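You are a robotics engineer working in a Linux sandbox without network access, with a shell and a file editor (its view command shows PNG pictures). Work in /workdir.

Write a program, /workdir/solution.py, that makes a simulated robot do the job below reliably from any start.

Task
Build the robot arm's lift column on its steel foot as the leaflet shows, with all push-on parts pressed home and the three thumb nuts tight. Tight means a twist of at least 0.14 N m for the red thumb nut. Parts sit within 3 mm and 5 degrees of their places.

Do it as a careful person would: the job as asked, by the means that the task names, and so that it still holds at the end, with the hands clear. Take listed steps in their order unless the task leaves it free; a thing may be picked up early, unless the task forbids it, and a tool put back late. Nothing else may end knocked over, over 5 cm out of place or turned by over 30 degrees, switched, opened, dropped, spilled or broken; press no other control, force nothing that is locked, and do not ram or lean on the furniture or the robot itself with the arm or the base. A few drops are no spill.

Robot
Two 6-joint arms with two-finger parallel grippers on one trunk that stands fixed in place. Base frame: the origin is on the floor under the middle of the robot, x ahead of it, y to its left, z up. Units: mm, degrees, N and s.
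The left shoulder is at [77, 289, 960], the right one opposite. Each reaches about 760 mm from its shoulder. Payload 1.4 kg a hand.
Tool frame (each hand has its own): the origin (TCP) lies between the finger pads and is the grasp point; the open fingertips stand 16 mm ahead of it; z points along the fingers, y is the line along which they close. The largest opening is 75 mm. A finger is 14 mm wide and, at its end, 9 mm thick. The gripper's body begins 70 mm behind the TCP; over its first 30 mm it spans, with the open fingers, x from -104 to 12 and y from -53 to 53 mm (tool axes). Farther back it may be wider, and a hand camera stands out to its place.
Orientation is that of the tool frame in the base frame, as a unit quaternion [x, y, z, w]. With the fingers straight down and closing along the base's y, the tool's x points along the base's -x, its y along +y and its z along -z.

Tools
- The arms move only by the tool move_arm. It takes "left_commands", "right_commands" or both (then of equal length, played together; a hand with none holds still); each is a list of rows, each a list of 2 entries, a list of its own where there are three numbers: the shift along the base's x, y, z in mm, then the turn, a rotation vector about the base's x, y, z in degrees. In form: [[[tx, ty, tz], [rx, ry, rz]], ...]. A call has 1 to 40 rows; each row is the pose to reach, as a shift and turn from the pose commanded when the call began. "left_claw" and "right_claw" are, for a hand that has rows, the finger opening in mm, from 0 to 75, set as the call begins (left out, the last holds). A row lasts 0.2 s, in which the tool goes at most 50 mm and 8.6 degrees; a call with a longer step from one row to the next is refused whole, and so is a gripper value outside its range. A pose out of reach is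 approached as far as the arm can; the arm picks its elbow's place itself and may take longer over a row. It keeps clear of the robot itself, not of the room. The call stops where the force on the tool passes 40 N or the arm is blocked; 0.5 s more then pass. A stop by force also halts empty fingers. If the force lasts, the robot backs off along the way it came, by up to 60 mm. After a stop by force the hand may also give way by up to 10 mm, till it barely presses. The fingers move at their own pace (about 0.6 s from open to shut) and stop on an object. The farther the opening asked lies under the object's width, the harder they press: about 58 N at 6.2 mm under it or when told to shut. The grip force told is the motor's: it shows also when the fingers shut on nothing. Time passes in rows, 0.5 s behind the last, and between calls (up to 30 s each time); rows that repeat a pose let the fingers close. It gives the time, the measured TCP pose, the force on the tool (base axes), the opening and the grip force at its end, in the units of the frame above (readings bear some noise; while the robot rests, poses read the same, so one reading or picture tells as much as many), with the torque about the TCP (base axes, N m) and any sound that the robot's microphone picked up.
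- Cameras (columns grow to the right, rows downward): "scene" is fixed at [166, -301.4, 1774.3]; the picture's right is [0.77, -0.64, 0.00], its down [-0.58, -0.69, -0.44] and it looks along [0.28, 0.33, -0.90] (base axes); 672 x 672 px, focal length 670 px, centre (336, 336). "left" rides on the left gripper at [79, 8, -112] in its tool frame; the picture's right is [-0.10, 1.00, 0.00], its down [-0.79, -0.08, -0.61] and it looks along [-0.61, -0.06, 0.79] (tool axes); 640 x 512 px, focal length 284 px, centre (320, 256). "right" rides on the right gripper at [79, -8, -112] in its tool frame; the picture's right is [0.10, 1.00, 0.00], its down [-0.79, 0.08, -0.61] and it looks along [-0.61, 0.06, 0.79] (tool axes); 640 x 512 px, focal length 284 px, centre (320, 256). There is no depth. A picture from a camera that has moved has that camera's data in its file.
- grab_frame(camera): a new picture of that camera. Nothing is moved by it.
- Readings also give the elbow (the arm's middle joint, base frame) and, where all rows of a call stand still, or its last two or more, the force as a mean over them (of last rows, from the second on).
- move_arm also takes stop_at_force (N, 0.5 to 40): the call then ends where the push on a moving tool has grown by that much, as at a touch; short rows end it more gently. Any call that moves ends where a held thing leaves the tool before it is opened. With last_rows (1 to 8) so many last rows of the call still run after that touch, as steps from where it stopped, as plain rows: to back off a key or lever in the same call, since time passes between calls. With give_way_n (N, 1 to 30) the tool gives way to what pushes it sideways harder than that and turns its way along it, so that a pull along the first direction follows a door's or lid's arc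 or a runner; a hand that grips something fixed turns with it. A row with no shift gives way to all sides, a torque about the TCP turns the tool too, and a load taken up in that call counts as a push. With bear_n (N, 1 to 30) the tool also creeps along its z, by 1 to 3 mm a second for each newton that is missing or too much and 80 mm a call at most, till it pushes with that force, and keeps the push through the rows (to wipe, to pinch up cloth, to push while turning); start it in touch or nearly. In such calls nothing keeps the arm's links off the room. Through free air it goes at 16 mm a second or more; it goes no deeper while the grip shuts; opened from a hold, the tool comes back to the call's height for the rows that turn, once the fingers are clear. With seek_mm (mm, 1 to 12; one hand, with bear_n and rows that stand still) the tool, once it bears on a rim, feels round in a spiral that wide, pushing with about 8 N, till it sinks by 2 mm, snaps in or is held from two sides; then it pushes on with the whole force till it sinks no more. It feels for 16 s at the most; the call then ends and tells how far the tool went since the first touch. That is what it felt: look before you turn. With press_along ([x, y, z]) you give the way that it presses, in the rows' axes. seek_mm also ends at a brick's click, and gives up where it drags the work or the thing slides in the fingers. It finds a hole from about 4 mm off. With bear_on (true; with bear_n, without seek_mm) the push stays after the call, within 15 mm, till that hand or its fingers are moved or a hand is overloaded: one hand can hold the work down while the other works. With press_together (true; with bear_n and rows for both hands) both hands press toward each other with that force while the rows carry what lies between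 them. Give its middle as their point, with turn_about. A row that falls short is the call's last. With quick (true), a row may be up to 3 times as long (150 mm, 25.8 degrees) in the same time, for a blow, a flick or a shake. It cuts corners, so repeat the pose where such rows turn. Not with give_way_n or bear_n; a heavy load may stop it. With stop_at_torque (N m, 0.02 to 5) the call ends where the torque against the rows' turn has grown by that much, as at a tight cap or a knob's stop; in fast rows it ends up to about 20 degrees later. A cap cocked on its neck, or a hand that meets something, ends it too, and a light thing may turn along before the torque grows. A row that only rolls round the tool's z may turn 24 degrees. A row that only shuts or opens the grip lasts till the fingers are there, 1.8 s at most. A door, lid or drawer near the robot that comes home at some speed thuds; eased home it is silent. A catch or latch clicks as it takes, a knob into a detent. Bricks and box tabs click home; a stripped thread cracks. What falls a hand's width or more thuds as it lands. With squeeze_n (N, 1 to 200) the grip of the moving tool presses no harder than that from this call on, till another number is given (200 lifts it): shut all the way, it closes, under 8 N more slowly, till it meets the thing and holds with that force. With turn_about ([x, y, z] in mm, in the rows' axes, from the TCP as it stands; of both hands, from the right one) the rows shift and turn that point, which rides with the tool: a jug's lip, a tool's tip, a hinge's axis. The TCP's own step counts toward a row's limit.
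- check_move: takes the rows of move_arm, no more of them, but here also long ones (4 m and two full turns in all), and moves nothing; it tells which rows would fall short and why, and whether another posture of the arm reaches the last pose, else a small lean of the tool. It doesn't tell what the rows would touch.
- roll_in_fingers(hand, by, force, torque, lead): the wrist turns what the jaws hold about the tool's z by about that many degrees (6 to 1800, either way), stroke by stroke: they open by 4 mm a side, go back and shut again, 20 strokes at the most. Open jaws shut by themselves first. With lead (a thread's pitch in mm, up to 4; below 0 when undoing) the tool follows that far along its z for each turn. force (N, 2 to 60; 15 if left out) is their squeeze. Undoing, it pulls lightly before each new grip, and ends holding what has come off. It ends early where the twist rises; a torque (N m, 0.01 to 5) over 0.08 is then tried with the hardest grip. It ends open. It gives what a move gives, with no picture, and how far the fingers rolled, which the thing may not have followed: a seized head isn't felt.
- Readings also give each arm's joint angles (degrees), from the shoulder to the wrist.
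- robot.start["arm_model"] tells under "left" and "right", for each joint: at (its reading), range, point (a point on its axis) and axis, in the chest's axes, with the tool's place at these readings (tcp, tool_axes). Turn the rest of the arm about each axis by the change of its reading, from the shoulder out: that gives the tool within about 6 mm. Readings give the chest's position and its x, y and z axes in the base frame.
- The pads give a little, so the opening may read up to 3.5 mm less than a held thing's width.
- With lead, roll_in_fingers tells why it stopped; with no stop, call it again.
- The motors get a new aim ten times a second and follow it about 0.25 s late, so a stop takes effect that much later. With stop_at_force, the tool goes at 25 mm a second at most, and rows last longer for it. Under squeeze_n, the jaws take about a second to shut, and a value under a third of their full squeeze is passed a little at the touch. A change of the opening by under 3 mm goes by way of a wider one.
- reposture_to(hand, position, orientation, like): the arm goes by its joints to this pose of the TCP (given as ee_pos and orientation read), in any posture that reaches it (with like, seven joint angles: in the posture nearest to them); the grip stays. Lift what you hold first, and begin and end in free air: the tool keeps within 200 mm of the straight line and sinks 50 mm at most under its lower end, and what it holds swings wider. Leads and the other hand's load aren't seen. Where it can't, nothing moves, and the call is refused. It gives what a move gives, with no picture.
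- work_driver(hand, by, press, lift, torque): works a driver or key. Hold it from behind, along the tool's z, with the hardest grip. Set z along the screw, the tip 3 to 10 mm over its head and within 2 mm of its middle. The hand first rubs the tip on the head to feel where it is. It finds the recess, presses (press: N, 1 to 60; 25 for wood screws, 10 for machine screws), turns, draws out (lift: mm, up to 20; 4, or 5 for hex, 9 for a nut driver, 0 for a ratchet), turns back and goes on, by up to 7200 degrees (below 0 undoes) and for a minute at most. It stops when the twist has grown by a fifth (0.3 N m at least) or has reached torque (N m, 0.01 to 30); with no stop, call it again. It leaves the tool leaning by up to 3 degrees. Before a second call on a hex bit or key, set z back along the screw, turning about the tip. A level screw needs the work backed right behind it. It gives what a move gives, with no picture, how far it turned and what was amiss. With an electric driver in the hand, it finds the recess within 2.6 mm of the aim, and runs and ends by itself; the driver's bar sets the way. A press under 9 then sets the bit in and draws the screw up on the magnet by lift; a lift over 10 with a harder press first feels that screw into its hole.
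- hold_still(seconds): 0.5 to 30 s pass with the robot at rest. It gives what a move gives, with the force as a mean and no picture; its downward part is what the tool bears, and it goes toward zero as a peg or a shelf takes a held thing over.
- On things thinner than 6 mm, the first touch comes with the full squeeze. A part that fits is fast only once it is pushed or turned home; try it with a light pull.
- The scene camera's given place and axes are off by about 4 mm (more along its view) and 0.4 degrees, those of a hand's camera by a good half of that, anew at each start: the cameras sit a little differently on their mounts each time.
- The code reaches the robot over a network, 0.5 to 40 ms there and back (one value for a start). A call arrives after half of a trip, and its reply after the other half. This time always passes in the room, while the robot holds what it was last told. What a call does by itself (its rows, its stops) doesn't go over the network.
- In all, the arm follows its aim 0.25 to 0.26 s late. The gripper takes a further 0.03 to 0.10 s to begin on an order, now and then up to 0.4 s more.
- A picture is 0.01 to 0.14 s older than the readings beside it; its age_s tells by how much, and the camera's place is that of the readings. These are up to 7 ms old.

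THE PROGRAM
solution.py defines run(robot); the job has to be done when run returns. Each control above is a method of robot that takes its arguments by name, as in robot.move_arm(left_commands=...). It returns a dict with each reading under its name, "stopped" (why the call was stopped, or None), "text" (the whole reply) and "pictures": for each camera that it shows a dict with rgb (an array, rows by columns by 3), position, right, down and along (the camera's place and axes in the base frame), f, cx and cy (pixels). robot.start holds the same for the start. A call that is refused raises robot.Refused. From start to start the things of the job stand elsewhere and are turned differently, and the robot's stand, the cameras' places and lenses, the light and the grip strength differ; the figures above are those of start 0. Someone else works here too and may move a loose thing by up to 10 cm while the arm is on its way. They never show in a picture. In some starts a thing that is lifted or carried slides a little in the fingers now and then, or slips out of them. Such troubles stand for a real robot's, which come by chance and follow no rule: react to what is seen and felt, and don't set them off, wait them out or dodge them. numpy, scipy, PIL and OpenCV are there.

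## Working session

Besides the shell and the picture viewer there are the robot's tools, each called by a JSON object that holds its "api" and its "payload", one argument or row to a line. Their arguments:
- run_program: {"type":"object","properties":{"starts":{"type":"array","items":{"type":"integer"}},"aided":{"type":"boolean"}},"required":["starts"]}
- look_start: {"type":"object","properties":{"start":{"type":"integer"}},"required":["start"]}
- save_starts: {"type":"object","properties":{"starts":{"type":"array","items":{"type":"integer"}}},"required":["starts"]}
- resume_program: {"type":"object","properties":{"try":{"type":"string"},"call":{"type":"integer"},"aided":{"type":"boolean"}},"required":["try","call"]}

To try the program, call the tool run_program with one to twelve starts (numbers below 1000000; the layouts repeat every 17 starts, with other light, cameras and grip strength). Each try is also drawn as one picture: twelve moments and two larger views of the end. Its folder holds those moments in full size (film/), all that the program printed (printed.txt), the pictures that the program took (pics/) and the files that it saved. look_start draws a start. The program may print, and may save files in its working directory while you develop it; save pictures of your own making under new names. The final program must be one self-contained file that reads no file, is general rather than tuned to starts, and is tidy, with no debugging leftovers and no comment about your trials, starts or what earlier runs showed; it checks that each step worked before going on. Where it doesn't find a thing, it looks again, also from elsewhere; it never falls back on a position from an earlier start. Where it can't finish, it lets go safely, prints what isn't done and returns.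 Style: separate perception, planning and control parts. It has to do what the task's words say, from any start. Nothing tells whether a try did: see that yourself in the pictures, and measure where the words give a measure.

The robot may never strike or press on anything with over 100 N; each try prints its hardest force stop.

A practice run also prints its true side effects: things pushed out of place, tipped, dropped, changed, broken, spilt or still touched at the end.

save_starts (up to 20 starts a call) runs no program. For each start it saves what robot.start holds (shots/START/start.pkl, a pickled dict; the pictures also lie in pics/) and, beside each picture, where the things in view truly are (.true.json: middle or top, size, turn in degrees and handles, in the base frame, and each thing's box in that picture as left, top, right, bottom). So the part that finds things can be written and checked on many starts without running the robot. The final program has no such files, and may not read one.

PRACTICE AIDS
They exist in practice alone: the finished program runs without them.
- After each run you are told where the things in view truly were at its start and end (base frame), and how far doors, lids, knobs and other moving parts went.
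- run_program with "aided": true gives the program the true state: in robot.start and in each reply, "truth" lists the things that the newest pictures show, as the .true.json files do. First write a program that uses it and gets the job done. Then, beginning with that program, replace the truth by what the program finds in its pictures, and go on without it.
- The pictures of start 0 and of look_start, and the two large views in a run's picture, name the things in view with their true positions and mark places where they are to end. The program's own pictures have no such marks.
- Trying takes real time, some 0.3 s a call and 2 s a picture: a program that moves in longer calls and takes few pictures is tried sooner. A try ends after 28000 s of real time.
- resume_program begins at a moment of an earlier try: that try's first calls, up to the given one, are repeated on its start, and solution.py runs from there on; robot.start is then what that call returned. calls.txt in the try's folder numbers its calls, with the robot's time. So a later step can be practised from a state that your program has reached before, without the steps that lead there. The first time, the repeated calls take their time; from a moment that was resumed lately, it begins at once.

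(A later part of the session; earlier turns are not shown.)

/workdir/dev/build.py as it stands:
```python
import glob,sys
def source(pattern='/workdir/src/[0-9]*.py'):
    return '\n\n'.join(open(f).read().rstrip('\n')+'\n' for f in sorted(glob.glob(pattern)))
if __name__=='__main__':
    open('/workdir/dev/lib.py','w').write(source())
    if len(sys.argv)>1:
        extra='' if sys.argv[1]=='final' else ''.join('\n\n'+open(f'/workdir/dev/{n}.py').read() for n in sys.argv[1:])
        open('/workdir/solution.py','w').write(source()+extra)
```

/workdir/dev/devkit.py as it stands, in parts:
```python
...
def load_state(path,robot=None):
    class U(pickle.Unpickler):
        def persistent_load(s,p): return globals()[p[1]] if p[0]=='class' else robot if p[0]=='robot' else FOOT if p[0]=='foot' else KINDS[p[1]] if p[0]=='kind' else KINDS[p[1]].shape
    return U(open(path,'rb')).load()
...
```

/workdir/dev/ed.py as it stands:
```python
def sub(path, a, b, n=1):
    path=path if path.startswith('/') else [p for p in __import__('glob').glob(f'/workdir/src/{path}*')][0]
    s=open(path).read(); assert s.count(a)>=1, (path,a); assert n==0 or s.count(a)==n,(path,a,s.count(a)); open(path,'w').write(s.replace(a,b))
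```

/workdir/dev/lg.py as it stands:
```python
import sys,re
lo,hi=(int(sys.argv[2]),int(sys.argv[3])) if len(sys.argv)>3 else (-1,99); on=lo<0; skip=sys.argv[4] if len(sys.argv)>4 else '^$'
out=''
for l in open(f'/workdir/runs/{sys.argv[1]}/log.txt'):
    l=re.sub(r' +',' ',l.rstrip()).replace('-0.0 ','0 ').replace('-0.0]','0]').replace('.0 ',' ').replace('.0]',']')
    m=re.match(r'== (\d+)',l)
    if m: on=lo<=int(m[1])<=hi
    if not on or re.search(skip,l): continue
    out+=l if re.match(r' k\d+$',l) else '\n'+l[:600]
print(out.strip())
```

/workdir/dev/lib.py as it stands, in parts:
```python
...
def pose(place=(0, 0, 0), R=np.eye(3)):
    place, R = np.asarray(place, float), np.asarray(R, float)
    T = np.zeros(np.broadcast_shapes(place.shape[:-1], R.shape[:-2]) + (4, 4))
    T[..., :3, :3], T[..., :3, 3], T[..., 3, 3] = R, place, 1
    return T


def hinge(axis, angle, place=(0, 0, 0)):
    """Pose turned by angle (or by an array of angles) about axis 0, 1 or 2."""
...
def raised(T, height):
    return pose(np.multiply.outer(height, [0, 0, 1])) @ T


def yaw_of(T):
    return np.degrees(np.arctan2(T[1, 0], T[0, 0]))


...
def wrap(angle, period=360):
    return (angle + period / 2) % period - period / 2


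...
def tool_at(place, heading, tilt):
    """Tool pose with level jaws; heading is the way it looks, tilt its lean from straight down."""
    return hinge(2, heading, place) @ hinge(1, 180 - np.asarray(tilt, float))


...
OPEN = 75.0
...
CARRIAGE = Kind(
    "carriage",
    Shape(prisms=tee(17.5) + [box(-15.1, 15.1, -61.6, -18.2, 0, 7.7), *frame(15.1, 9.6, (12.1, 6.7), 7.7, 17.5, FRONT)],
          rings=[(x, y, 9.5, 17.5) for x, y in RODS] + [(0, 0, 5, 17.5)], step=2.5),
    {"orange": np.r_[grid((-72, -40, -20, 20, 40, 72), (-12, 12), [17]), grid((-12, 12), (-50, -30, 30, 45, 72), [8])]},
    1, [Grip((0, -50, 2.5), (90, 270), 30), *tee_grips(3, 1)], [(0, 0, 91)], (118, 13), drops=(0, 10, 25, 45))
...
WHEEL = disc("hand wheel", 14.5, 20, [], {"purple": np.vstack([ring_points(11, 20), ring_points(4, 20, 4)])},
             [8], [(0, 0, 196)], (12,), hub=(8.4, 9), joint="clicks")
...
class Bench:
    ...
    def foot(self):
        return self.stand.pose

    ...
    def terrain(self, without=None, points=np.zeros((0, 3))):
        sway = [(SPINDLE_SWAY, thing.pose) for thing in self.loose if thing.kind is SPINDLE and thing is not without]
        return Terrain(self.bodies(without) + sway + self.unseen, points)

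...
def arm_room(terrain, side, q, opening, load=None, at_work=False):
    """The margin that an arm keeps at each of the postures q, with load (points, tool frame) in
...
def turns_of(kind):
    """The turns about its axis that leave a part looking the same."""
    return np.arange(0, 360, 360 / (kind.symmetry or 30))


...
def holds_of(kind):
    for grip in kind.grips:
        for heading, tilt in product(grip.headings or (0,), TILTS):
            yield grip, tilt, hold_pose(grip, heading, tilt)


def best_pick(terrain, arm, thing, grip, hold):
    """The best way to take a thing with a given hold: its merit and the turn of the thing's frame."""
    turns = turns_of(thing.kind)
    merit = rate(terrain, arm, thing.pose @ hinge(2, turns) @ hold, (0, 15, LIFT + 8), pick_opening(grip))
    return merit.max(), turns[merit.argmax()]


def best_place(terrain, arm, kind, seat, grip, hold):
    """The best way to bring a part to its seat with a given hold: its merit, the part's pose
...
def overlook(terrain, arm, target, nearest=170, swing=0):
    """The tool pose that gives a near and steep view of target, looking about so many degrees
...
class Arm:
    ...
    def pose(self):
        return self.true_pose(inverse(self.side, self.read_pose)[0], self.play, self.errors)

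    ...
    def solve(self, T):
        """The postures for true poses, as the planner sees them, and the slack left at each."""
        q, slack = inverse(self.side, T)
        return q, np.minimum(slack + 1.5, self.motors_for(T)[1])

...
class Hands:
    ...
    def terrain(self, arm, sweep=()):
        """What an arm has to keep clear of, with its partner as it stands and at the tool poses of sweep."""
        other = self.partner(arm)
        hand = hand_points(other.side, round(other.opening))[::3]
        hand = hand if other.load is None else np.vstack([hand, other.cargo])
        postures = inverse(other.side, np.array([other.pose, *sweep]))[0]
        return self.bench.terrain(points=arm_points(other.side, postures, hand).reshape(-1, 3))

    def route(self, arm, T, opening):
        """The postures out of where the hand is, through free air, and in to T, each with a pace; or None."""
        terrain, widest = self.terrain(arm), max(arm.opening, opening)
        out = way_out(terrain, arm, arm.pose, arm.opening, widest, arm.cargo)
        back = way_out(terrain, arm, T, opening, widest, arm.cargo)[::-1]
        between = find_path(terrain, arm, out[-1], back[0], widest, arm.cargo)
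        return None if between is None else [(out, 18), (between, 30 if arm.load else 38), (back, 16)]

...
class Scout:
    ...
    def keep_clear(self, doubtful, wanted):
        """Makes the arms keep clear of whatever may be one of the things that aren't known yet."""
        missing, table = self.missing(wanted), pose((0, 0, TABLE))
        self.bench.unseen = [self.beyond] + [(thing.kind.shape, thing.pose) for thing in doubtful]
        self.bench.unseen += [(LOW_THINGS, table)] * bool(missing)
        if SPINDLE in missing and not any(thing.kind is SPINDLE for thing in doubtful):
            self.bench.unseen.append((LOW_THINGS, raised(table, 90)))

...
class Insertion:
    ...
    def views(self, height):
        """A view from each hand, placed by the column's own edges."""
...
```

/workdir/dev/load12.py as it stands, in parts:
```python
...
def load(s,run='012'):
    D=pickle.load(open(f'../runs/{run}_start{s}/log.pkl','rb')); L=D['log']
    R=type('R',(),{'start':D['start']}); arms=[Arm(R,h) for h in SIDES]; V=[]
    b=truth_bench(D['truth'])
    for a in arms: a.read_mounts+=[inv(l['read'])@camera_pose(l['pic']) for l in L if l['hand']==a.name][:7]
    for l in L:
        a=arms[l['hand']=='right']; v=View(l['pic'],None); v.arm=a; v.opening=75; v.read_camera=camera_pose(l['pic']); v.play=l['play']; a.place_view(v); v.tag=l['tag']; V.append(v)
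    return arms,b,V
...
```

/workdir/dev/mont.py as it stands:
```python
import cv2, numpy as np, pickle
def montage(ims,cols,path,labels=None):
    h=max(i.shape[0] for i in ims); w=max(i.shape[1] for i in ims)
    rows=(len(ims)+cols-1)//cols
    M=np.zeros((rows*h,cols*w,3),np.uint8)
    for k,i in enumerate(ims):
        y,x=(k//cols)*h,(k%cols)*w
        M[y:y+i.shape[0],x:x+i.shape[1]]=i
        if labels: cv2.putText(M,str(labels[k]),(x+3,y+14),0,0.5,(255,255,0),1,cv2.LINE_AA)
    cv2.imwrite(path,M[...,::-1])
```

```bash
cd /workdir/dev; python lg.py 026_start63 11 12 | cut -c1-330; echo; python lg.py 026_start58 12 12 | cut -c1-330; ls ../runs/026_start63; cat kv.py
```

```text
== 11 servo (0, -52, 99) call 137 t 261.4 cpu 73
 plan True right merit 30.3 tilt 24 grip (0,0,13) 12 drop 0 stroke 0 heading 91 t 261.4
 pick fit 0.89 [0.9 -0.7 -0.1 -0.1 -0.1 -1] k18
 hold [-0.1 0 0 0 -0.2 0]
 shut c143 F [-0.3 -0.2 2.3] w 10.7
 vantage 0.35 12
 anchor (0.68,0.65) [1.3 -0.7 -1.2] [1.1 -0.3 -0.5] held 0.82 [-1.3 0.2 1.3 -0.1 0.2 0.5] slid 0.83 [-1.3 0.2 1.3 -0.1 0.2 0.5] k19
 off [-3.1 -0.4 9.9 -0.4 0.3 0.1] truth ([-3 -1],[24 56],-1,0)
 anchor (0.67,0.64) [1.3 -0.4 -1.6] [1 -0.4 -0.5] held 0.70 [-1 -0.2 0.9 0 0.5 0] slid 0.72 [-1 -0.2 0.9 0 0.5 0] k20
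 off [0.2 -0.4 -1.9 0.1 0.4 -0.3] truth ([0 -1],[12 45],-1,1)
 4:5 [0.7 1] 1.30 ; bear 6 at -4 c155 d [-2.3 -2.9] F [-3.2 -2.5 0.3] w 10.7
 bear 11 at -6.6 c156 d [-2.8 -3.7] F [3.8 3.2 4.6] w 10.7
 bear 17 at -9.7 c157 d [-2.8 -4.1] F [5.3 4 8.1] w 10.7
 bear 24 at -12.8 c158 d [-4.2 -5.2] F [2.8 1.7 11.8] w 10.7
 bear 11 at -6.8 c160 d [-2.4 -4.2] F [5.3 4.8 5.1] w 10.7
 bear 17 at -9.9 c161 d [-3.5 -4.6] F [3.2 3.6 7.4] w 10.7
 bear 24 at -13.1 c162 d [-4.3 -5.8] F [-0.4 -2.5 11.1] w 10.7
 anchor (0.55,0.51) [2.6 -0.5 -1.2] [1.3 -0.7 -1.3] k21
 on column -1.00 [-0.3 0 -1 0.5 -0.4 -0.2] 0.73 1.00 170
 seen at -1.03 0.85 truth ([0 1],[0 32],0,0)
== 12 pinion (0, -52, 126) call 167 t 308.2 cpu 79
 plan True right merit 30.6 tilt 24 grip (0,0,4) 23.4 drop 0 stroke 0 heading 43 t 308.2
 pick fit 0.69 [0.4 -0.5 0.8 1.1 0.2 0] k22
 hold [-0.8 0 -0.5 0 1.4 0]
 shut c174 F [0.6 -0.6 -0.9] w 21.9
 vantage 0.39 11
 anchor (0.46,0.50) [-0.5 -0.1 0.7] [0.5 1.9 0] held 0.74 [0.8 0.2 -0.2 0 0.6 0] slid 0.74 [0.8 0.2 -0.2 0 0.6 0] k23
 off [-1 1.4 8.4 0.6 0.7 0] truth ([0.1 3],[17 31],0,1)
 anchor (0.52,0.58) [1.5 0.8 -1.3] [3.2 1.7 -0.2] held 0.79 [-1.8 -0.8 1.4 0 0.2 0] slid 0.83 [-1.9 -0.9 1.5 0 0.1 0] k24
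 off [-1.5 -1.9 -2 0.2 0.3 0] truth ([-2 1],[7 22],0,2)
 anchor (0.55,0.52) [2.1 0.1 -1.1] [-0.2 1.5 -0.7] held 0.69 [-1.8 -0.8 1.3 0.1 0.2 0] slid 0.71 [-1.9 -0.8 1.3 0 0.2 0] k25
 off [0.8 -1.2 0.3 0.2 -0.7 0] truth ([1 0],[9 24],0,2)
 0:-0.5 [0.6 0.3] 1.40 ; bear 6 at -5.5 c189 d [-1.5 -3] F [-1.6 -2.7 1.1] w 21.9
 bear 11 at -10 c190 d [-1.7 -4] F [2.6 2.1 3] w 21.9 snap
 anchor (0.48,0.59) [1.3 -1.2 1.3] [3 0.1 0.2] k26
 on column -1.00 [0.2 0.6 -0.8 -0.3 0.3 0] 0.70 0.08 161
 seen at -0.82 0.23 snap truth ([0.1 3],[0 13],0,0)

== 12 pinion (0, -52, 126) call 220 t 469.8 cpu 141
 plan True right merit 30.7 tilt 16 grip (0,0,4) 23.4 drop 0 stroke 0 heading 1.50 t 469.8
 pick fit 0.89 [-1.1 0.7 -0.2 2.7 2.5 0.1] k21
 hold [0.4 0 -1.4 0 -0.6 0]
 shut c228 F [0.5 0.2 1.9] w 22.1
 vantage 0.54 9
 anchor (0.72,0.74) [0.6 -1.4 -0.6] [-0.4 -0.8 -0.3] held 0.61 [-0.2 -0.1 0.6 0 0.3 0] slid 0.62 [-0.3 -0.1 0.6 0.1 0.4 0] k22
 off [-0.2 -1.7 6.7 -0.2 -0.1 0] truth ([0.9 0.9],[16 30],0,1)
 anchor (0.72,0.76) [-0.5 -0.7 -0.7] [-0.3 -1 -0.5] held 0.32 [-0.7 -0.5 0.8 0 0.6 0] slid 0.42 [-0.5 -0.6 0.8 0 0.4 0] k23
 off [-1.3 0.2 0.7 0.2 -0.4 0] truth ([-2.1 0.7],[11 24],0,0)
 0:1.8 [-0.6 -0.1] 2 ; bear 6 at -4.5 c239 d [-3.3 -2.6] F [2.2 2.8 1.1] w 22.1
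 bear 11 at -8.2 c240 d [-5 -4.1] F [-2.8 -2.3 0.2] w 22.1
 bear 17 at -11.5 c241 d [-7.7 -5.2] F [-3.3 -2.2 4.6] w 22.1
 bear 24 at -13.1 c242 d [-8.2 -6.3] F [-0.5 0.8 11.5] w 22.1
 bear 11 at -8.4 c244 d [-4.4 -5.2] F [1.3 1.6 2] w 22.1
 bear 17 at -11.1 c245 d [-6.8 -6.1] F [2.6 3.2 6.7] w 22.1
 bear 24 at -13 c246 d [-7.9 -7] F [1.4 3.5 12.1] w 22.1
 anchor (0.67,0.76) [-0.6 0.8 -0.5] [-0.6 -1.2 -0.9] k24
 on column -0.30 [0.2 0 0 0.4 0.4 0] 0.71 0.79 176
 seen at -0.00 0.75 truth ([-0.1 0.9],[1 15],0,0)
calls.txt
film
film.png
k001_pick.pkl
k002_sense.pkl
k003_sense.pkl
k004_done.pkl
k005_pick.pkl
k006_sense.pkl
k007_sense.pkl
k008_done.pkl
k009_pick.pkl
k010_sense.pkl
k011_sense.pkl
k012_done.pkl
k013_pick.pkl
k014_sense.pkl
k015_sense.pkl
k016_sense.pkl
k017_done.pkl
k018_pick.pkl
k019_sense.pkl
k020_sense.pkl
k021_done.pkl
k022_pick.pkl
k023_sense.pkl
k024_sense.pkl
k025_sense.pkl
k026_done.pkl
log.txt
pics
printed.txt
solution.py
state11.pkl
state12.pkl
state13.pkl
state4.pkl
state5.pkl
state6.pkl
state7.pkl
from lib import *
from mont import montage
import glob
exec(open('devkit.py').read())
def kept(run,n):
    d=pickle.load(open(glob.glob(f'../runs/{run}/k{n:03d}_*.pkl')[0],'rb')); return [thaw(v) for v in d['views']],[(KINDS[a].shape,T) for a,T in d['items']]
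if __name__=='__main__':
    run=sys.argv[1]; half=int(sys.argv[2]); scale=float(sys.argv[3]); over=sys.argv[4]=='o'; ims=[]; lab=[]
    for n in sys.argv[5:]:
        V,items=kept(run,int(n.split(':')[0]))
        for j,v in enumerate(V):
            if ':' in n and j!=int(n.split(':')[1]): continue
            crop=around(v,apply(items[0][1],[(0,0,10)])[0],half) if half else None
            ims.append(draw(v,items if over else [],scale,crop)); lab.append(f'{n}/{j}')
    montage(ims,min(len(ims),max(1,int(1500//ims[0].shape[1]))),'../tmp/a.png',lab)
```

```bash
cd /workdir; ls start0 start0/pics; ls tmp | head -50; cat dev/show_leaf.py
```

```text
start0:
pics

start0/pics:
000_left.json
000_left.png
000_right.json
000_right.png
000_scene.json
000_scene.png
a.png
a.txt
b.png
c.png
cal_003_1.pkl
cal_003_13.pkl
cal_003_4.pkl
dry.txt
err6_0.pkl
err6_11.pkl
err6_2.pkl
err6_3.pkl
err6_5.pkl
err6_9.pkl
l.png
mon.txt
o1.txt
o2.txt
sight6.pkl
src_old
import pickle,cv2,numpy as np
from mont import *
L=pickle.load(open(f'../runs/004_start3/log.pkl','rb'))
ims=[cv2.resize(l['pic']['rgb'][:300,60:580][::-1,::-1],None,fx=1.2,fy=1.2,interpolation=cv2.INTER_CUBIC) for l in L if l['tag'].startswith('leaf')]
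montage(ims,3,'../tmp/a.png')
for s in (1,4,13):
    L=pickle.load(open(f'../runs/003_start{s}/log.pkl','rb'))
    print([ (i,l['tag'],l['cam'][0]) for i,l in enumerate(L)])
print(L[0]['truth'][:3])
```

```bash
cd /workdir/dev; python show_leaf.py | cut -c1-300; python -c "
from PIL import Image; print(Image.open('../tmp/a.png').size, Image.open('../tmp/l.png').size)"; ls ../runs/004_start3/pics | head -30
```

```text
[(0, 'foot', 'l'), (1, 'foot', 'l'), (2, 'foot', 'l'), (3, 'foot', 'l'), (4, 'foot', 'l'), (5, 'foot', 'l'), (6, 'foot', 'l'), (7, 'foot', 'l'), (8, 'foot', 'l'), (9, 'foot', 'l'), (10, 'foot', 'r'), (11, 'foot', 'r'), (12, 'foot', 'r'), (13, 'foot', 'r'), (14, 'foot', 'r'), (15, 'foot', 'r'), (16, 
[(0, 'foot', 'l'), (1, 'foot', 'l'), (2, 'foot', 'l'), (3, 'foot', 'l'), (4, 'foot', 'l'), (5, 'foot', 'l'), (6, 'foot', 'l'), (7, 'foot', 'l'), (8, 'foot', 'l'), (9, 'foot', 'l'), (10, 'foot', 'r'), (11, 'foot', 'r'), (12, 'foot', 'r'), (13, 'foot', 'r'), (14, 'foot', 'r'), (15, 'foot', 'r'), (16, 
[(0, 'foot', 'l'), (1, 'foot', 'l'), (2, 'foot', 'l'), (3, 'foot', 'l'), (4, 'foot', 'l'), (5, 'foot', 'l'), (6, 'foot', 'l'), (7, 'foot', 'l'), (8, 'foot', 'l'), (9, 'foot', 'l'), (10, 'foot', 'r'), (11, 'foot', 'r'), (12, '', 's'), (13, 'stepper motor', 'l'), (14, 'orange carriage', 'l'), (15, 'bl
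[{'name': 'column foot', 'centre': [351.0, 166.0, 838.0], 'size': [170.0, 150.0, 192.0], 'yaw': -86.0, 'tilt': 0, 'foot_top_z': [742.0, 934.0]}, {'name': 'stepper motor', 'centre': [480.0, 252.0, 772.0], 'size': [42.0, 49.0, 60.0], 'yaw': 60.0, 'tilt': 0, 'foot_top_z': [742.0, 802.0]}, {'name': 'ora
(1872, 1440) (1240, 1320)
000_left.json
000_left.png
000_right.json
000_right.png
000_scene.json
000_scene.png
005_left.json
005_left.png
007_left.json
007_left.png
009_left.json
009_left.png
013_right.json
013_right.png
015_right.json
015_right.png
018_right.json
018_right.png
021_left.json
021_left.png
024_left.json
024_left.png
026_left.json
026_left.png
028_left.json
028_left.png
030_left.json
030_left.png
036_right.json
036_right.png
```

View /workdir/tmp/l.png

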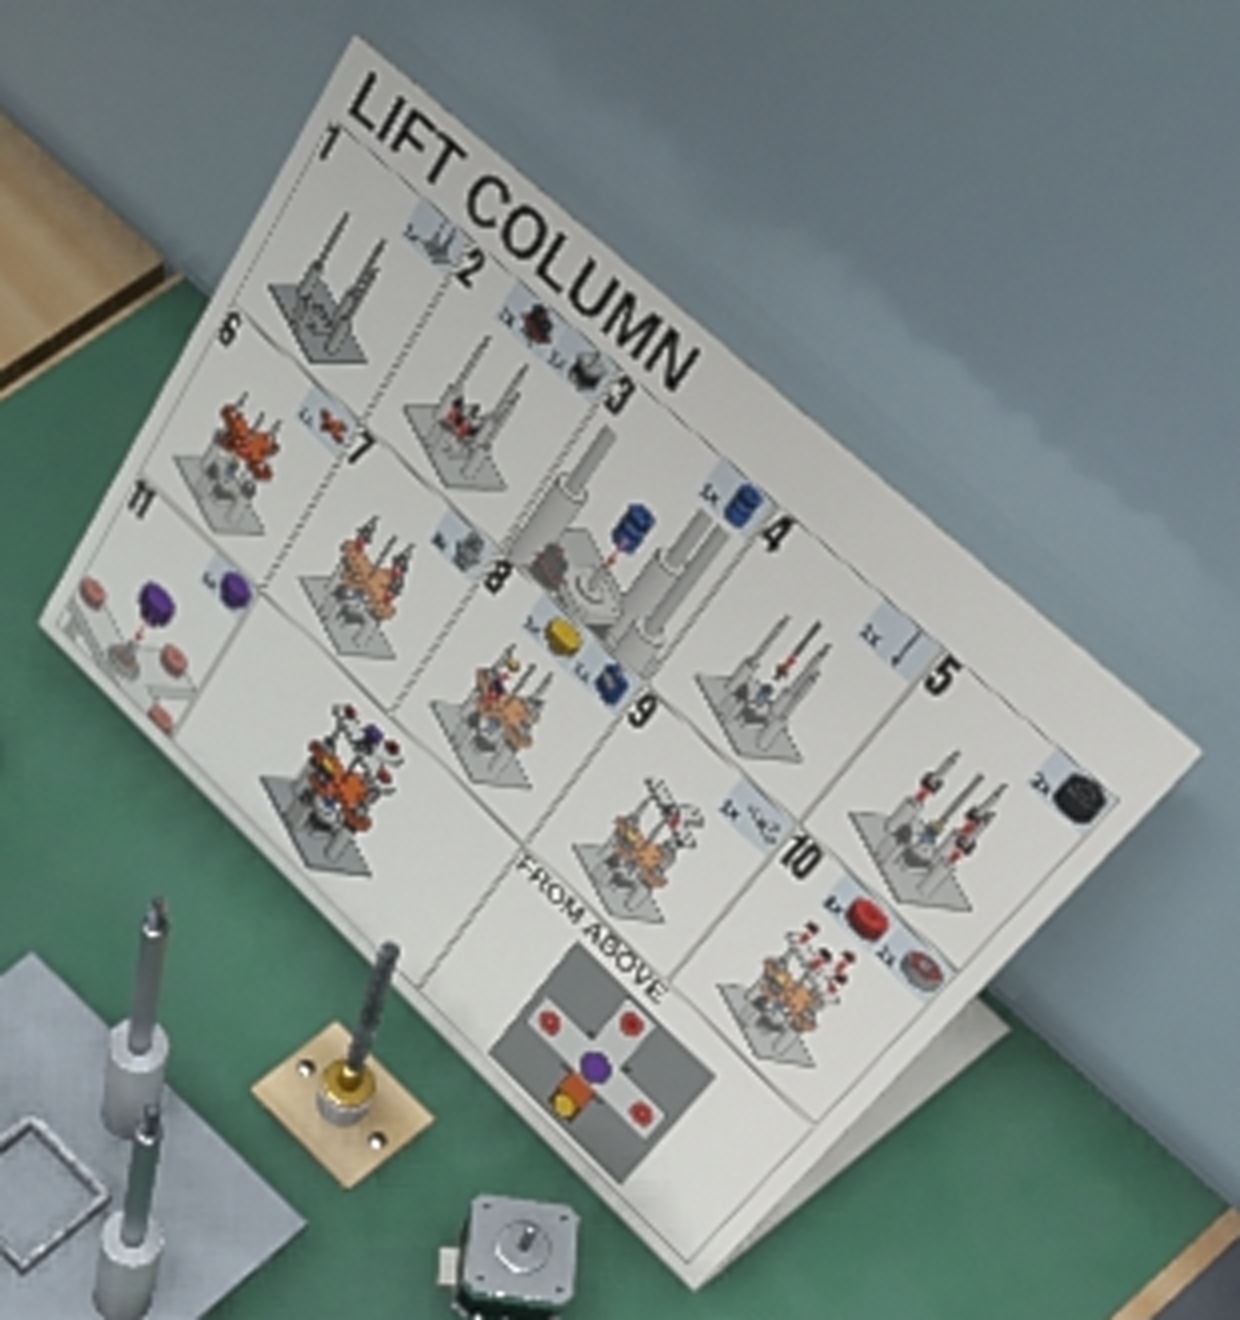

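```bash
cd /workdir/dev; cat dry.py; cat dry_more.py; cat ed.py; cat lg.py; cat ../runs/026_start67/log.txt | tail -5 | cut -c1-250; cat ../runs/026_start57/log.txt | tail -5 | cut -c1-250; head -12 ../runs/026_start58/log.txt | cut -c1-250
```

```text
import lib,sys
from lib import *
src=open('devkit.py').read(); exec(src,lib.__dict__); from lib import *
verbose='-v' in sys.argv; notes=[]
class Fake:
    Refused=ValueError
    def __init__(s,start):
        s.start=start; s.r={k:v for k,v in start.items() if k not in('pictures','truth')}; s.r['stopped']=None; s.n=0; s.width=0; s.all=[]; s.truth=[]; s.rows=0; s.clock=0
        s.cmd={h:pose(start[h+'_ee_pos'],Rotation.from_quat(start[h+'_orientation']).as_matrix()) for h in SIDES}
    def move_arm(s,**k):
        s.n+=1
        for h in SIDES:
            if h+'_commands' in k:
                R=np.array([[[0]*3]*2]+k[h+'_commands'],float); s.rows+=len(R)+1.5
                assert np.linalg.norm(np.diff(R[:,0],axis=0),axis=1).max()<=50,'long row'
                M=turn(R[:,1]); d=turn_vector(M[1:]@M[:-1].transpose(0,2,1)); assert np.linalg.norm(d,axis=1).max()<=(25 if k.get('quick') else 8.6),'wide row'
                T=s.cmd[h]; s.cmd[h]=T=pose(T[:3,3]+R[-1,0],M[-1]@T[:3,:3])
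                s.r[h+'_ee_pos']=T[:3,3]; s.r[h+'_orientation']=Rotation.from_matrix(T[:3,:3]).as_quat()
                if h+'_claw' in k: s.r[h+'_grip_width']=k[h+'_claw'] or s.width
        return dict(s.r,stopped='torque' if 'stop_at_torque' in k else None)
def log(*a,end=''):
    if verbose: print(*map(fmt,a))
    if a[0]=='vantage' and a[1]<0.12: notes.append(f'v{a[1]:.2f}')
    if a[0]=='plan': notes.append(('' if a[1] else 'R')+f'{a[2][0]}{a[6]}'+(f' m{a[4]:.0f}' if a[4]<20 and a[1] else '')+(f' d{a[11]}' if a[11] else '')+(' SHAFT' if a[9]==4.6 else '')+(f' s{a[13]:.0f}' if a[13] else ''))
    if a[0]=='TROUBLE': notes.append(f'TR {a[1][8:40]} {a[2][14:]}')
lib.log=log; lib.keep=lib.tell=lambda *a:0
Insertion.sense=lambda s,h:s.arm.pose@s.load.place; Insertion.inspect=lambda s:(0,1)
Arm.look=lambda s:None; lib.locate=lambda v,k,T,*a:Fit(T,1,1,0)
ScrewOn.passes=lambda s,g:(s.swing(-s.plan.stroke,3,step=8),True)[1]
Scout.gather=lambda *a,**k:None
pick0=Fitter.pick
def pick(s,plan,thing): plan.arm.robot.width=plan.grip.width-1; return pick0(s,plan,thing)
Fitter.pick=pick
def setup(s):
    d=pickle.load(open(f'../shots/{s}/start.pkl','rb')); R=Fake(d); arms=[Arm(R,h) for h in SIDES]
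    b=truth_bench(sum((json.load(open(f'../shots/{s}/pics/000_{c}.true.json'))['things'] for c in('scene','left','right')),[]))
    rng=np.random.default_rng(s)
    for k in ORDER:
        while sum(t.kind is k for t in b.loose)<len(k.seats):
            t=Thing(k,pose((*b.foot[:2,3],TABLE))); sp=b.free_spots(t); sp=sp[(sp[:,0]>240)&(sp[:,0]<b.mat[1,0]-150)]; t.pose=pose(sp[rng.integers(len(sp))]); b.loose.append(t)
    H=Hands(arms,b); return R,H,Fitter(H,Scout(H))
if __name__=='__main__':
  lo,hi=map(int,sys.argv[1].split('-'))
  for s in map(int,[a for a in sys.argv[2:] if a!='-v']):
    R,H,F=setup(s); b=H.bench; t0=time.process_time(); print('S',s,end=': ')
    for i,(kind,seat) in enumerate([(k,x) for k in ORDER for x in k.seats][:hi]):
        notes.clear(); n=len(b.built)
        try:
            if i>=lo: F.fit_part(kind,seat)
        except (Trouble,Failure,AssertionError) as e:
            notes.append(f'ERR {e} @'+'>'.join(f.f_code.co_name for f,_ in traceback.walk_tb(e.__traceback__))[18:])
            frames=[f for f,_ in traceback.walk_tb(e.__traceback__)]
            for a in H.arms: a.load=None; T=tool_at((270,470*a.side,1020),39*a.side,10); R.cmd[a.name]=a.aim=T; a.let_go(OPEN)
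        if len(b.built)==n:
            b.built.append((kind.shape,pose(seat))); same=[t for t in b.loose if t.kind is kind]
            if len(same)>len(kind.seats)-1-kind.seats.index(seat): b.loose.remove(same[0])
        if i>=lo: print(kind.name.split()[-1][:4],*notes,end='; ',flush=True)
    print('| calls',R.n,'t',round(R.rows*0.2),'cpu',round(time.process_time()-t0),flush=True)
def sub(path, a, b, n=1):
    path=path if path.startswith('/') else [p for p in __import__('glob').glob(f'/workdir/src/{path}*')][0]
    s=open(path).read(); assert s.count(a)>=1, (path,a); assert n==0 or s.count(a)==n,(path,a,s.count(a)); open(path,'w').write(s.replace(a,b))
import sys,re
lo,hi=(int(sys.argv[2]),int(sys.argv[3])) if len(sys.argv)>3 else (-1,99); on=lo<0; skip=sys.argv[4] if len(sys.argv)>4 else '^$'
out=''
for l in open(f'/workdir/runs/{sys.argv[1]}/log.txt'):
    l=re.sub(r' +',' ',l.rstrip()).replace('-0.0 ','0 ').replace('-0.0]','0]').replace('.0 ',' ').replace('.0]',']')
    m=re.match(r'== (\d+)',l)
    if m: on=lo<=int(m[1])<=hi
    if not on or re.search(skip,l): continue
    out+=l if re.match(r' k\d+$',l) else '\n'+l[:600]
print(out.strip())
  17:17.7 [0.4 0.2] 1.20 ;  3:4.6 [0.2 -0.3] 6.2 ;  anchor (0.75,0.78) [0.4 -1.6 0.1] [0.4 1.3 0.7]  k31
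  on column 0.40 [-0.1 0.1 0.2 0.9 -0.3 0.0] 0.64 1.00 206
  seen at 0.24 0.80  truth ([0.8 -1.0],[0.0 8.0],0,0)
== 18 hand wheel (0, 0, 196) call 243 t 409.0 cpu 81
ERR Failure('it is out of reach') run:2265>fit_part:2119 t 409.0
  plan True left merit 30.7 tilt 32 grip (0,-50,2.5) 30 drop 0 stroke 0 heading 0.11 t 264.5
  pick fit 0.17 [-5.7 0.6 -0.3 0.4 0.0 5.1]
  k13
  TROUBLE Trouble("it isn't where it was") fit_part:2121>pick:2060>lose:2049
ERR Failure("it can't be found") run:2265>fit_part:2116>stock:2107 t 281.5
   19 rod  75 1; step 74 2 | err [1.6 2.8]
== 4 bump stop (0, 58, 75) call 87 t 210.9 cpu 94
  plan True right merit 27.7 tilt 32 grip (0,0,2.5) 27.8 drop 45 stroke 0 heading 37.5 t 210.9
  pick fit 0.85 [0.8 0.1 -0.8 -0.0 0.1 0.0]
  k1
  hold [-0.1 0.0 0.7 0.0 0.1 0.0]
  shut c93 F [-0.1 -1.1 3.5] w 25.9  
  vantage 0.39 9
  anchor (0.78,0.84) [0.5 -0.7 0.3] [0.5 -0.4 -0.4]  held 0.51 [-2.4 -0.2 1.5 -0.2 1.2 0.0] slid 0.58 [-2.6 -0.4 1.5 -0.1 1.3 -0.0]
  k2
  off [-3.1 0.2 10.7 0.1 1.3 -0.0] truth ([2.5 -2.7],[131.0 147.0],0,1)
  anchor (0.79,0.83) [1.4 -1.9 -0.6] [0.5 -0.0 -0.1]  held 0.65 [-2.4 -0.5 1.3 0.1 0.9 0.0] slid 0.65 [-2.5 -0.5 1.3 0.1 1.0 0.0]
```

```bash
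cd /workdir/dev; python - <<'E'
from ed import sub
sub('30',"[8], [(0, 0, 196)], (12,), hub=(8.4, 9), joint=\"clicks\")","[8], [(0, 0, 200)], (8,), hub=(8.4, 9), joint=\"clicks\")")
E
python build.py; (python dry.py 0-19 0 1 2 3 4 5 6 7 > ../tmp/o1.txt 2>&1 &) ; (python dry.py 0-19 8 9 10 11 12 13 14 15 16 > ../tmp/o2.txt 2>&1 &)
cat > t31.py <<'E'
from lib import *
exec(open('devkit.py').read())
class R: pass
S,n=load_state('../runs/026_start67/error.pkl',R())[:2]
b=S.bench
print(b.foot[:3,3],yaw_of(b.foot),b.mat)
for t in b.loose: print(t.kind.name,t.pose[:3,3],t.quality)
w=[t for t in b.loose if t.kind is WHEEL][0]
ter=b.terrain(without=w)
for arm in S.hands.arms:
    print(arm.name,[(tilt,round(best_pick(ter,arm,w,g,h)[0]),round(best_place(b.terrain(),arm,WHEEL,b.foot@pose(WHEEL.seats[0]),g,h)[0])) for g,tilt,h in holds_of(WHEEL)])
E
python t31.py
```

```text
[363.25 -32.01 742.  ] -88.05021935161103 [[ 256. -368.]
 [ 798.  280.]]
bump stop [ 461.45 -316.36  741.93] 0.8991236622691554
bump stop [ 326.06 -274.93  741.97] 0.8909209497572386
bump stop [ 537.28 -358.72  741.8 ] 0.8880400851670716
carriage [328.27 182.18 742.01] 0.9072759306634415
rod bearing [ 433.54 -203.46  741.91] 0.8043504442482703
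rod bearing [ 272.3 -211.1  742. ] 0.7994273995100765
rod bearing [ 491.06 -123.83  741.86] 0.7924744494599418
servo [ 602.3  -311.64  741.97] 0.8710201358373391
pinion [ 521.46 -304.04  741.91] 0.8866073643623429
thumb nut [ 396.92 -279.18  742.05] 0.9450199862905909
thumb nut [ 483.49 -247.58  742.1 ] 0.931145788533813
thumb nut [494.45  53.81 741.97] 0.9158159678711641
hand wheel [ 689.77 -307.66  741.99] 0.9536366373134104
limit switch [ 446.19 -361.55  741.84] 0.791733631127368
left [(-30, -99, 15), (-26, -99, 15), (-21, -99, 15), (-18, -99, 14), (-15, -99, 14), (-10, -99, 11), (-5, -99, -99), (0, -99, -99), (8, -99, -99), (16, -99, 16), (24, -99, 17), (32, -99, 17), (39, -99, 17), (45, -99, 17), (51, -99, 17), (56, -99, 17), (60, -99, 17)]
right [(-30, -99, 15), (-26, -99, 15), (-21, -99, 15), (-18, -99, 15), (-15, -99, 15), (-10, -99, 15), (-5, -99, 14), (0, -99, 13), (8, -99, 16), (16, -99, 17), (24, -99, 17), (32, -99, 17), (39, -99, 17), (45, -99, 17), (51, -99, 17), (56, -99, 17), (60, -99, 17)]
```

```bash
cd /workdir/dev; cat >> t31.py <<'E'
print([(T[:3,3]) for s,T in b.fixtures])
arm=S.hands.arms[1]
for g,tilt,h in holds_of(WHEEL):
    tools=w.pose@hinge(2,turns_of(WHEEL))@h
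    q,sl=arm.solve(raised(tools[:,None],np.array([0,15,40.])))
    sl=sl.min(1)
    print(tilt,[(int(wrap(turns_of(WHEEL)[k])),int(sl[k]),arm_room(ter,arm.side,q[k,0],47,at_work=True)[0]) for k in np.flatnonzero(sl>-5)])
E
python t31.py | tail -18 | sed 's/np.int64//g'; ls ../runs/026_start67/pics | head -20
```

```text
[array([608., -42., 742.]), array([546.43, -98.9 , 741.89])]
-30 []
-26 []
-21 []
-18 []
-15 []
-10 []
-5 []
0 []
8 []
16 []
24 []
32 []
39 [(0, 24, (-1)), (12, 21, (-1)), (24, 12, (-1)), (36, -1, (-1)), (-36, 0, (-1)), (-24, 14, (-1)), (-12, 21, (-1))]
45 [(0, 48, (-1)), (12, 44, (-1)), (24, 34, (-1)), (36, 18, (-1)), (48, -4, (-1)), (-48, -1, (-1)), (-36, 20, (-1)), (-24, 36, (-1)), (-12, 45, (-1))]
51 [(0, 57, (-1)), (12, 56, (-1)), (24, 50, (-1)), (36, 36, (-1)), (48, 10, (-1)), (-48, 13, (-1)), (-36, 38, (-1)), (-24, 54, (-1)), (-12, 56, (-1))]
56 [(0, 58, (-1)), (12, 57, (-1)), (24, 48, (-1)), (36, 37, (-1)), (48, 22, (-1)), (-48, 25, (-1)), (-36, 42, (-1)), (-24, 53, (-1)), (-12, 57, (-1))]
60 [(0, 58, (-1)), (12, 57, (-1)), (24, 46, (-1)), (36, 34, (-1)), (48, 24, (-1)), (-60, -3, (-1)), (-48, 29, (-1)), (-36, 39, (-1)), (-24, 51, (-1)), (-12, 57, (-1))]
000_left.json
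000_left.png
000_right.json
000_right.png
000_scene.json
000_scene.png
003_left.json
003_left.png
006_left.json
006_left.png
008_left.json
008_left.png
010_left.json
010_left.png
013_left.json
013_left.png
017_right.json
017_right.png
019_right.json
019_right.png
```

```bash
cd /workdir/dev; python lg.py 026_start60 16 16 | cut -c1-200 | head -48; python lg.py 026_start59 15 15 | cut -c1-200 | sed -n '8,70p'
```

```text
== 16 thumb nut (58, 0, 185) call 66 t 115.7 cpu 39
 plan True left merit 27.3 tilt 0 grip (0,0,3) 21.4 drop 0 stroke 156 heading 43.6 t 115.7
 pick fit 0.86 [0.1 -0.1 -0.1 -0.1 -0.1 0] k7
 hold [0.3 0 -0.4 0 -0.2 0]
 shut c73 F [-1 -0.3 0.6] w 20.0
 vantage 0.21 3
 anchor (0.78,0.88) [-0.4 -0.3 0] [0.5 -0.1 -2] held 0.74 [1.1 -0.3 1.7 0 -0.4 0] slid 0.75 [1.1 -0.3 1.7 0 -0.4 0] k8
 off [0.5 0.7 9.8 0 -0.4 0] truth ()
 anchor (0.83,0.87) [-1 -1.4 0] [0.6 -0.2 -2.6] held 0.83 [1.2 -0.2 1.3 0 -0.2 0] slid 0.81 [1.2 -0.2 1.3 0.1 -0.2 0] k9
 off [-0.7 -0.3 0.5 -0.1 0.4 0] truth ()
 3:5.1 [0.1 -1] 5.8 ; swing -156 z 2.8 [0.1 1.7 2.4] [0.5 -1 6.8] 0.03 20.0
 swing -156 z 13.3 [-0.3 -0.8 -4.2] [-1.1 4.3 -11.5] 0.06 20.0
 pull 5.2 9.1
 swing -156 z 4.3 [0.7 -3.5 1.5] [4.4 -4.4 5.2] 0 20.0
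 swing 0 z 4.9 [0.3 -1.1 0.4] [4.6 -1.9 1.4] -0.02 29.9
 swing -156 z 4.4 [0 -6.9 0.1] [-2.7 -0.7 3.8] 0.08 20.2
 swing 0 z 4.5 [0 -1.4 -0.3] [4.3 -0.9 1.2] -0.04 30.4
 swing -156 z 4 [-0.8 -6.7 -0.6] [2.6 -4.8 3.4] 0.05 20.4
 swing 0 z 4.1 [0.6 -1.4 -0.7] [3.3 -1.7 1.3] -0.01 30.4
 swing -156 z 3.6 [-0.8 -6.8 -2] [0.7 -2.8 0.5] 0.04 20.6
 swing 0 z 3.6 [0.7 -0.4 -0.2] [3.3 -1.5 -0.2] -0.03 30.5
 swing -156 z 3.1 [-0.8 -7.6 -0.3] [0.5 -4.7 4.9] 0.01 19.8
 swing 0 z 3.2 [0.6 -0.5 -0.7] [3.2 -1.9 0] -0.02 30.2
 swing -156 z 2.7 [-1.3 -7.6 -0.8] [0.4 -3.6 4.7] 0.07 20.2
 swing 0 z 2.8 [-0.3 -1 -0.4] [3.8 -2.8 0.7] -0.04 30.7
 swing -156 z 2.3 [-1.8 -7.6 -1.5] [-4.3 -1.5 2] 0.08 20.0
 swing 0 z 2.3 [-0.2 -2.5 -0.1] [-3.4 0.1 -0.9] -0.02 30.2
 swing -156 z 1.8 [-0.7 -6.3 -0.8] [-2 -1.8 3] 0.01 20.6
 swing 0 z 1.9 [1.8 -1.2 -0.6] [0.9 -0.4 0.3] -0.01 31.0
 swing -156 z 1.4 [-1.6 -8.3 -0.9] [0.4 -5.2 5.7] 0.05 20.2
 swing 0 z 1.5 [0.2 -0.3 -0.2] [-2.4 1.2 -1.4] -0.04 30.2
 swing -156 z 1 [-2 -8.5 -0.7] [-0.4 -6.5 4.4] 0.06 20.4
 swing 0 z 1 [0.5 -1.4 -0.7] [3.3 -1.2 0.8] -0.03 30.2
 swing -156 z 0.5 [-2.2 -7.5 -1.3] [-3 1.3 -0.5] 0.05 21.0
 swing 0 z 0.5 [0 -1.5 -0.3] [2.8 -1.3 0.4] -0.07 30.0
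 swing -156 z 0 [-1.4 -6.9 -0.8] [0.9 -4.9 5.8] 0.02 20.6
 swing 0 z 0.5 [0.4 -0.8 -0.6] [-1.4 -0.9 0.3] -0.02 30.5
 swing -156 z 0 [-2.7 -8.7 -1.5] [-2 -2.7 4.3] 0.01 19.9
 swing 0 z 0.5 [0.6 -0.8 -0.2] [2.7 -2.2 -0.3] -0.01 30.1
 swing -156 z 0 [-2.4 -8.1 -1] [-1.8 -3.5 6.4] 0.05 21.0
 swing 0 z 0.5 [0.8 -1.2 -1.7] [2.2 -1.3 1.7] -0.06 29.8
 swing -32 z 0 [3.6 -6 -0.8] [1.4 -1.4 2.1] -0.05 21.1 (left hand): the torque grew by the amount asked; th
 swing 0 z 0.5 [-0.2 -0.1 -0.4] [3 -2 1.3] -0.07 31.0
 swing -156 z 0 [-3.6 -8.6 -1] [-1.7 -4.8 4.8] 0.08 20.0
 swing 0 z 0.5 [-13.6 -6.5 3.2] [0.6 -6.5 3.2] -0.15 30.0
 swing -156 z 0 [2.9 6.4 0.1] [3.4 0.1 0.5] 0.02 0.00
 swing 0 z 0.5 [-11.5 -5 2.5] [-0.4 -5.9 0.3] -0.14 30.0
 swing -156 z 0 [0.3 3 -0.7] [1.3 -1 1.1] 0 0.00
 off [4.2 1.8 10.2 0.3 1.5 0] truth ()
 anchor (0.58,0.84) [0.8 1.1 1.8] [0.6 -0.6 0.2] held 0.80 [2.3 0.2 -0.3 0 0.4 0] slid 0.79 [2.7 0.4 -0.5 0.1 0.4 0] k10
 off [1.1 -1.4 1.9 -0.2 -0.6 0] truth ()
 anchor (0.58,0.84) [0.6 1.1 1.4] [0.8 -0.5 0.3] held 0.75 [2.1 -0.2 -0.4 0 0.6 0] slid 0.75 [2.3 -0.1 -0.5 0 0.6 0] k11
 off [-0.8 0.2 -1 0.1 0.5 0] truth ()
 3:5.7 [0.6 0.2] 5.8 ; swing -120 z 2.8 [0 -2.3 2.7] [-6.6 1.4 -1.4] 0.06 20.0
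 swing -120 z 13.3 [0.6 -0.3 -4.7] [-3.6 0.5 -8.3] -0.02 20.0
 pull 5.5 8.6
 swing -120 z 4.3 [0.5 -1.5 2.2] [4.6 0.1 3.9] -0.04 20.0
 swing 0 z 5.1 [0.1 -1.4 0.2] [-5.6 4 -2.4] -0.05 30.0
 swing -120 z 4.6 [0.8 -0.2 -0.2] [-6 1.6 -3.6] 0.06 21.0
 swing 0 z 4.8 [0.2 -1 0.5] [-4.5 4.7 -1.7] -0.06 30.2
 swing -120 z 4.3 [0.5 -0.5 -0.5] [-5.7 1.4 0.4] 0.06 21.1
 swing 0 z 4.5 [-1.1 -0.5 0.4] [-5.5 3.7 -1.9] -0.02 29.6
 swing -120 z 4 [1.2 0.2 -0.4] [-5.8 1.5 -3.4] 0.1 20.5
 swing 0 z 4.1 [-0.2 -1.9 0.7] [-5.2 4 -1.9] -0.07 30.2
 swing -120 z 3.6 [0.8 0 -0.1] [0.3 -0.2 -3] 0.08 21.3
 swing 0 z 3.8 [-0.4 -1.4 1.4] [3.4 -3.8 1.3] 0.06 30.4
 swing -120 z 3.3 [0.9 -0.4 1.1] [3.2 0.7 3.3] 0.06 20.9
 swing 0 z 3.5 [-0.5 -1.2 1] [-4.1 3.6 -1.6] -0.04 29.8
 swing -120 z 3 [0.9 0.1 -0.5] [0.6 0.3 -1.7] 0.03 20.7
 swing 0 z 3.1 [-0.5 -0.9 0.1] [-5.1 5.4 -1.9] -0.03 30.2
 swing -120 z 2.6 [1 -0.2 -0.4] [-5.8 1.4 -3.3] 0.07 20.9
 swing 0 z 2.8 [0.1 -1.4 0] [-5.4 3.9 -2.3] -0.05 30.0
 swing -120 z 2.3 [1.1 -0.1 -0.7] [-6.5 1.4 -3.1] 0.04 20.8
 swing 0 z 2.5 [0.2 -1.2 0] [-4.4 4.5 -0.9] -0.03 30.1
 swing -120 z 2 [1.1 0 -0.4] [-5.9 1.2 -5.4] 0.03 20.6
 swing 0 z 2.1 [0.7 -0.3 1.7] [-4.4 4 -2.3] -0.05 30.2
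 swing -120 z 1.6 [0.5 -1.6 1.1] [-5.7 1.5 -0.8] 0.07 21.0
 swing 0 z 1.8 [-0.5 -0.6 1.3] [-4.6 3.8 -1.4] -0.1 29.7
 swing -120 z 1.3 [0.5 -0.8 0.8] [-7.7 1.4 -4.1] 0.07 21.3
 swing 0 z 1.5 [1.2 -1.1 0.1] [-4.3 4 -1] -0.05 30.4
 swing -120 z 1 [1.3 -0.4 -0.4] [-5.9 1.7 -1.8] 0.08 20.7
 swing 0 z 1.1 [-0.7 -1.3 1.1] [-4.4 3.6 -3.5] -0.03 30.9
 swing -120 z 0.6 [0.9 -0.1 0.9] [-0.2 0.3 -2.7] 0.06 20.6
 swing 0 z 0.8 [0 -1.6 1.8] [-4.7 3.5 -2.2] -0.08 30.7
 swing -120 z 0.3 [0.4 -1 1] [-4.9 2.7 -0.9] 0.05 21.2
 swing 0 z 0.5 [0.2 -0.2 2.3] [-1.6 0.4 -0.6] -0.01 30.3
 swing -120 z 0 [0.5 -0.4 0.2] [-6.1 3.3 0.2] 0.08 20.2
 swing 0 z 0.5 [-0.4 -1.3 1.4] [-3.9 3.4 -2.1] -0.05 30.2
 swing -120 z 0 [1.1 -0.6 1.5] [-6.2 1.1 -4.4] 0.1 20.5
 swing 0 z 0.5 [1.3 -1.9 0.3] [-4.4 3.4 -1.9] -0.04 30.5
 swing -120 z 0 [1.4 -0.1 -0.4] [-7.2 1.6 -4.9] 0.07 21.2
 swing 0 z 0.5 [0.3 -1.6 1.1] [-4 4.3 -2.3] -0.06 31.0
 swing -28 z 0 [-0.6 -0.3 -0.2] [-2.8 2.9 -2] 0.03 20.6 (left hand): the torque grew by the amount asked; th
 swing 0 z 0.5 [0.2 -1.4 1.1] [-3.1 2.9 -0.7] 0 30.4
 swing -3 z 0 [-0.1 -0.7 0.2] [-3.4 3.6 -0.7] -0.09 20.8 (left hand): the torque grew by the amount asked; the
 anchor (0.49,0.83) [1 -0.2 1.7] [-0.8 -0.9 -0.3] k12
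 on column -0.30 [-0.4 -1.3 0.6 0.3 1.7 0] 0.78 1.00 199
 seen at 0.56 0.88 truth ()
```

```bash
cd /workdir/dev; ls ../runs/026_start57/pics | grep png | tail -5; cat > t32.py <<'E'
from lib import *
from mont import montage
import glob
exec(open('devkit.py').read())
class R: pass
S,n=load_state('../runs/026_start57/error.pkl',R())[:2]
b=S.bench
pics=sorted(glob.glob('../runs/026_start57/pics/*.png'))
print(len(S.views),pics[-4:])
V=S.views[-3:]
for v,p in zip(V,pics[-3:]): v.rgb=cv2.imread(p)[...,::-1].copy(); print(v.camera[:3,3],json.load(open(p[:-3]+'json')).get('position'))
montage([v.rgb for v in V],3,'../tmp/a.png')
print([(t.kind.name,t.pose[:2,3].round()) for t in b.loose],b.mat,b.foot[:2,3])
E
python t32.py; cat ../tmp/o1.txt ../tmp/o2.txt
```

```text
137_left.png
138_right.png
148_left.png
149_right.png
155_left.png
17 ['../runs/026_start57/pics/138_right.png', '../runs/026_start57/pics/148_left.png', '../runs/026_start57/pics/149_right.png', '../runs/026_start57/pics/155_left.png']
[ 518.57 -241.57  927.51] [271.9, 220.8, 908.7]
[409.93 101.3  987.12] [349.9, -80.7, 1012.0]
[374.25   0.27 932.12] [231.0, 322.3, 842.6]
[('limit switch', array([ 506., -170.])), ('shaft coupler', array([ 507., -218.])), ('spindle', array([588.,   4.])), ('rod bearing', array([476., -82.])), ('rod bearing', array([552., 139.])), ('servo', array([ 408., -224.])), ('pinion', array([ 555., -211.])), ('top plate', array([532., 273.])), ('ball bearing', array([420., -35.])), ('thumb nut', array([ 635., -225.])), ('thumb nut', array([ 565., -156.])), ('thumb nut', array([ 533., -262.])), ('hand wheel', array([416., -88.])), ('rod bearing', array([ 723., -214.])), ('stepper motor', array([518.,  41.]))] [[ 298. -266.]
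 [ 838.  382.]] [394.44 108.65]
S 0: moto Rr-18 l60; swit r32; coup r56; spin r39; stop l45 d60; stop r-26; stop r39 d60; carr l45; bear l51; bear r45; bear r56; serv r39; pini r-10; plat l45; bear r24 d3; nut l45 s108; nut r24 s120; nut l39 s132; whee l24; | calls 476 t 990 cpu 59
S 1: moto l56; swit l-10; coup r-15; spin r16; stop r-21; stop r0 d60; stop r16 d60; carr l-15; bear r-21; bear r39; bear l39; serv r32; pini r0; plat l16; bear r16 d3; nut r24 s132; nut l32 s120; nut r51 s132; whee r39; | calls 457 t 973 cpu 64
S 2: moto Rl8 r60; swit Rr45 l32; coup r56; spin r45; stop l45 d60; stop r45 d30; stop l-21; S 8: moto Rl24 l56; swit r32; coup r56; spin r39; stop l24 d60; stop r-21; stop r45 d60; carr r45; bear l45; bear r45; bear r56; serv l39; pini r39; plat l24; bear r32 d3; nut l39 s120 v0.11; nut l32 s108; nut l32 s132; whee l51; | calls 472 t 986 cpu 63
S 9: moto Rl16 r-21; swit r32; coup r-21; spin l8; stop l8 d45; stop r-26; stop l-21; carr l-26; bear l-18; bear r45; bear l-18; serv r-10; pini r32; plat l8; bear l0 d3; nut l0 s156; nut l0 s156; nut l51 s132 v0.00; whee l16; | calls 467 t 1000 cpu 77
S 10: moto l51 m16; swit r32; coup r-15; spin r16; 
```

```bash
cd /workdir/dev; tail -12 ../runs/026_start57/calls.txt | cut -c1-170; cat >> t32.py <<'E'
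import lib
class R2: pass
H=S.hands
for a in H.arms: print(a.name,a.pose[:3,3],a.opening)
S.keep_clear([], {CARRIAGE:1})
S0,n=load_state('../runs/026_start57/state7.pkl',R())[:2]
c=[t for t in S0.bench.loose if t.kind is CARRIAGE][0]; print(c.pose[:3,3])
for a in H.arms:
    T=overlook(b.terrain(),a,c.pose[:3,3],190,0); print(T)
    if T is not None:
        legs=H.route(a,T,OPEN); print(legs and [len(l) for l,_ in legs])
        T=tool_at((270, 470 * a.side, 1020), 39 * a.side, 10); legs=H.route(a,T,OPEN); print('park',legs and [len(l) for l,_ in legs])
E
python t32.py | tail -n +6
```

```text
120 256.7 s move_arm
121 258.2 s move_arm
122 262.0 s move_arm
123 263.2 s move_arm
124 264.5 s move_arm
125 264.5 s grab_frame
126 264.6 s grab_frame
127 276.2 s move_arm
128 277.9 s move_arm
129 280.8 s move_arm
130 281.5 s move_arm
131 281.5 s grab_frame
 [ 838.  382.]] [394.44 108.65]
left [350.85 304.88 793.45] 48.3
right [ 268.92 -470.84 1018.83] 74.8
[405.81 302.72 742.3 ]
[[ -1.    -0.01   0.03 434.92]
 [ -0.01   1.     0.   295.3 ]
 [ -0.03   0.    -1.   839.7 ]
 [  0.     0.     0.     1.  ]]
None
park None
[[ -0.54  -0.64   0.54 346.03]
 [ -0.46   0.76   0.46 261.66]
 [ -0.71   0.    -0.71 849.97]
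 [  0.     0.     0.     1.  ]]
None
park [1, 1, 1]
```

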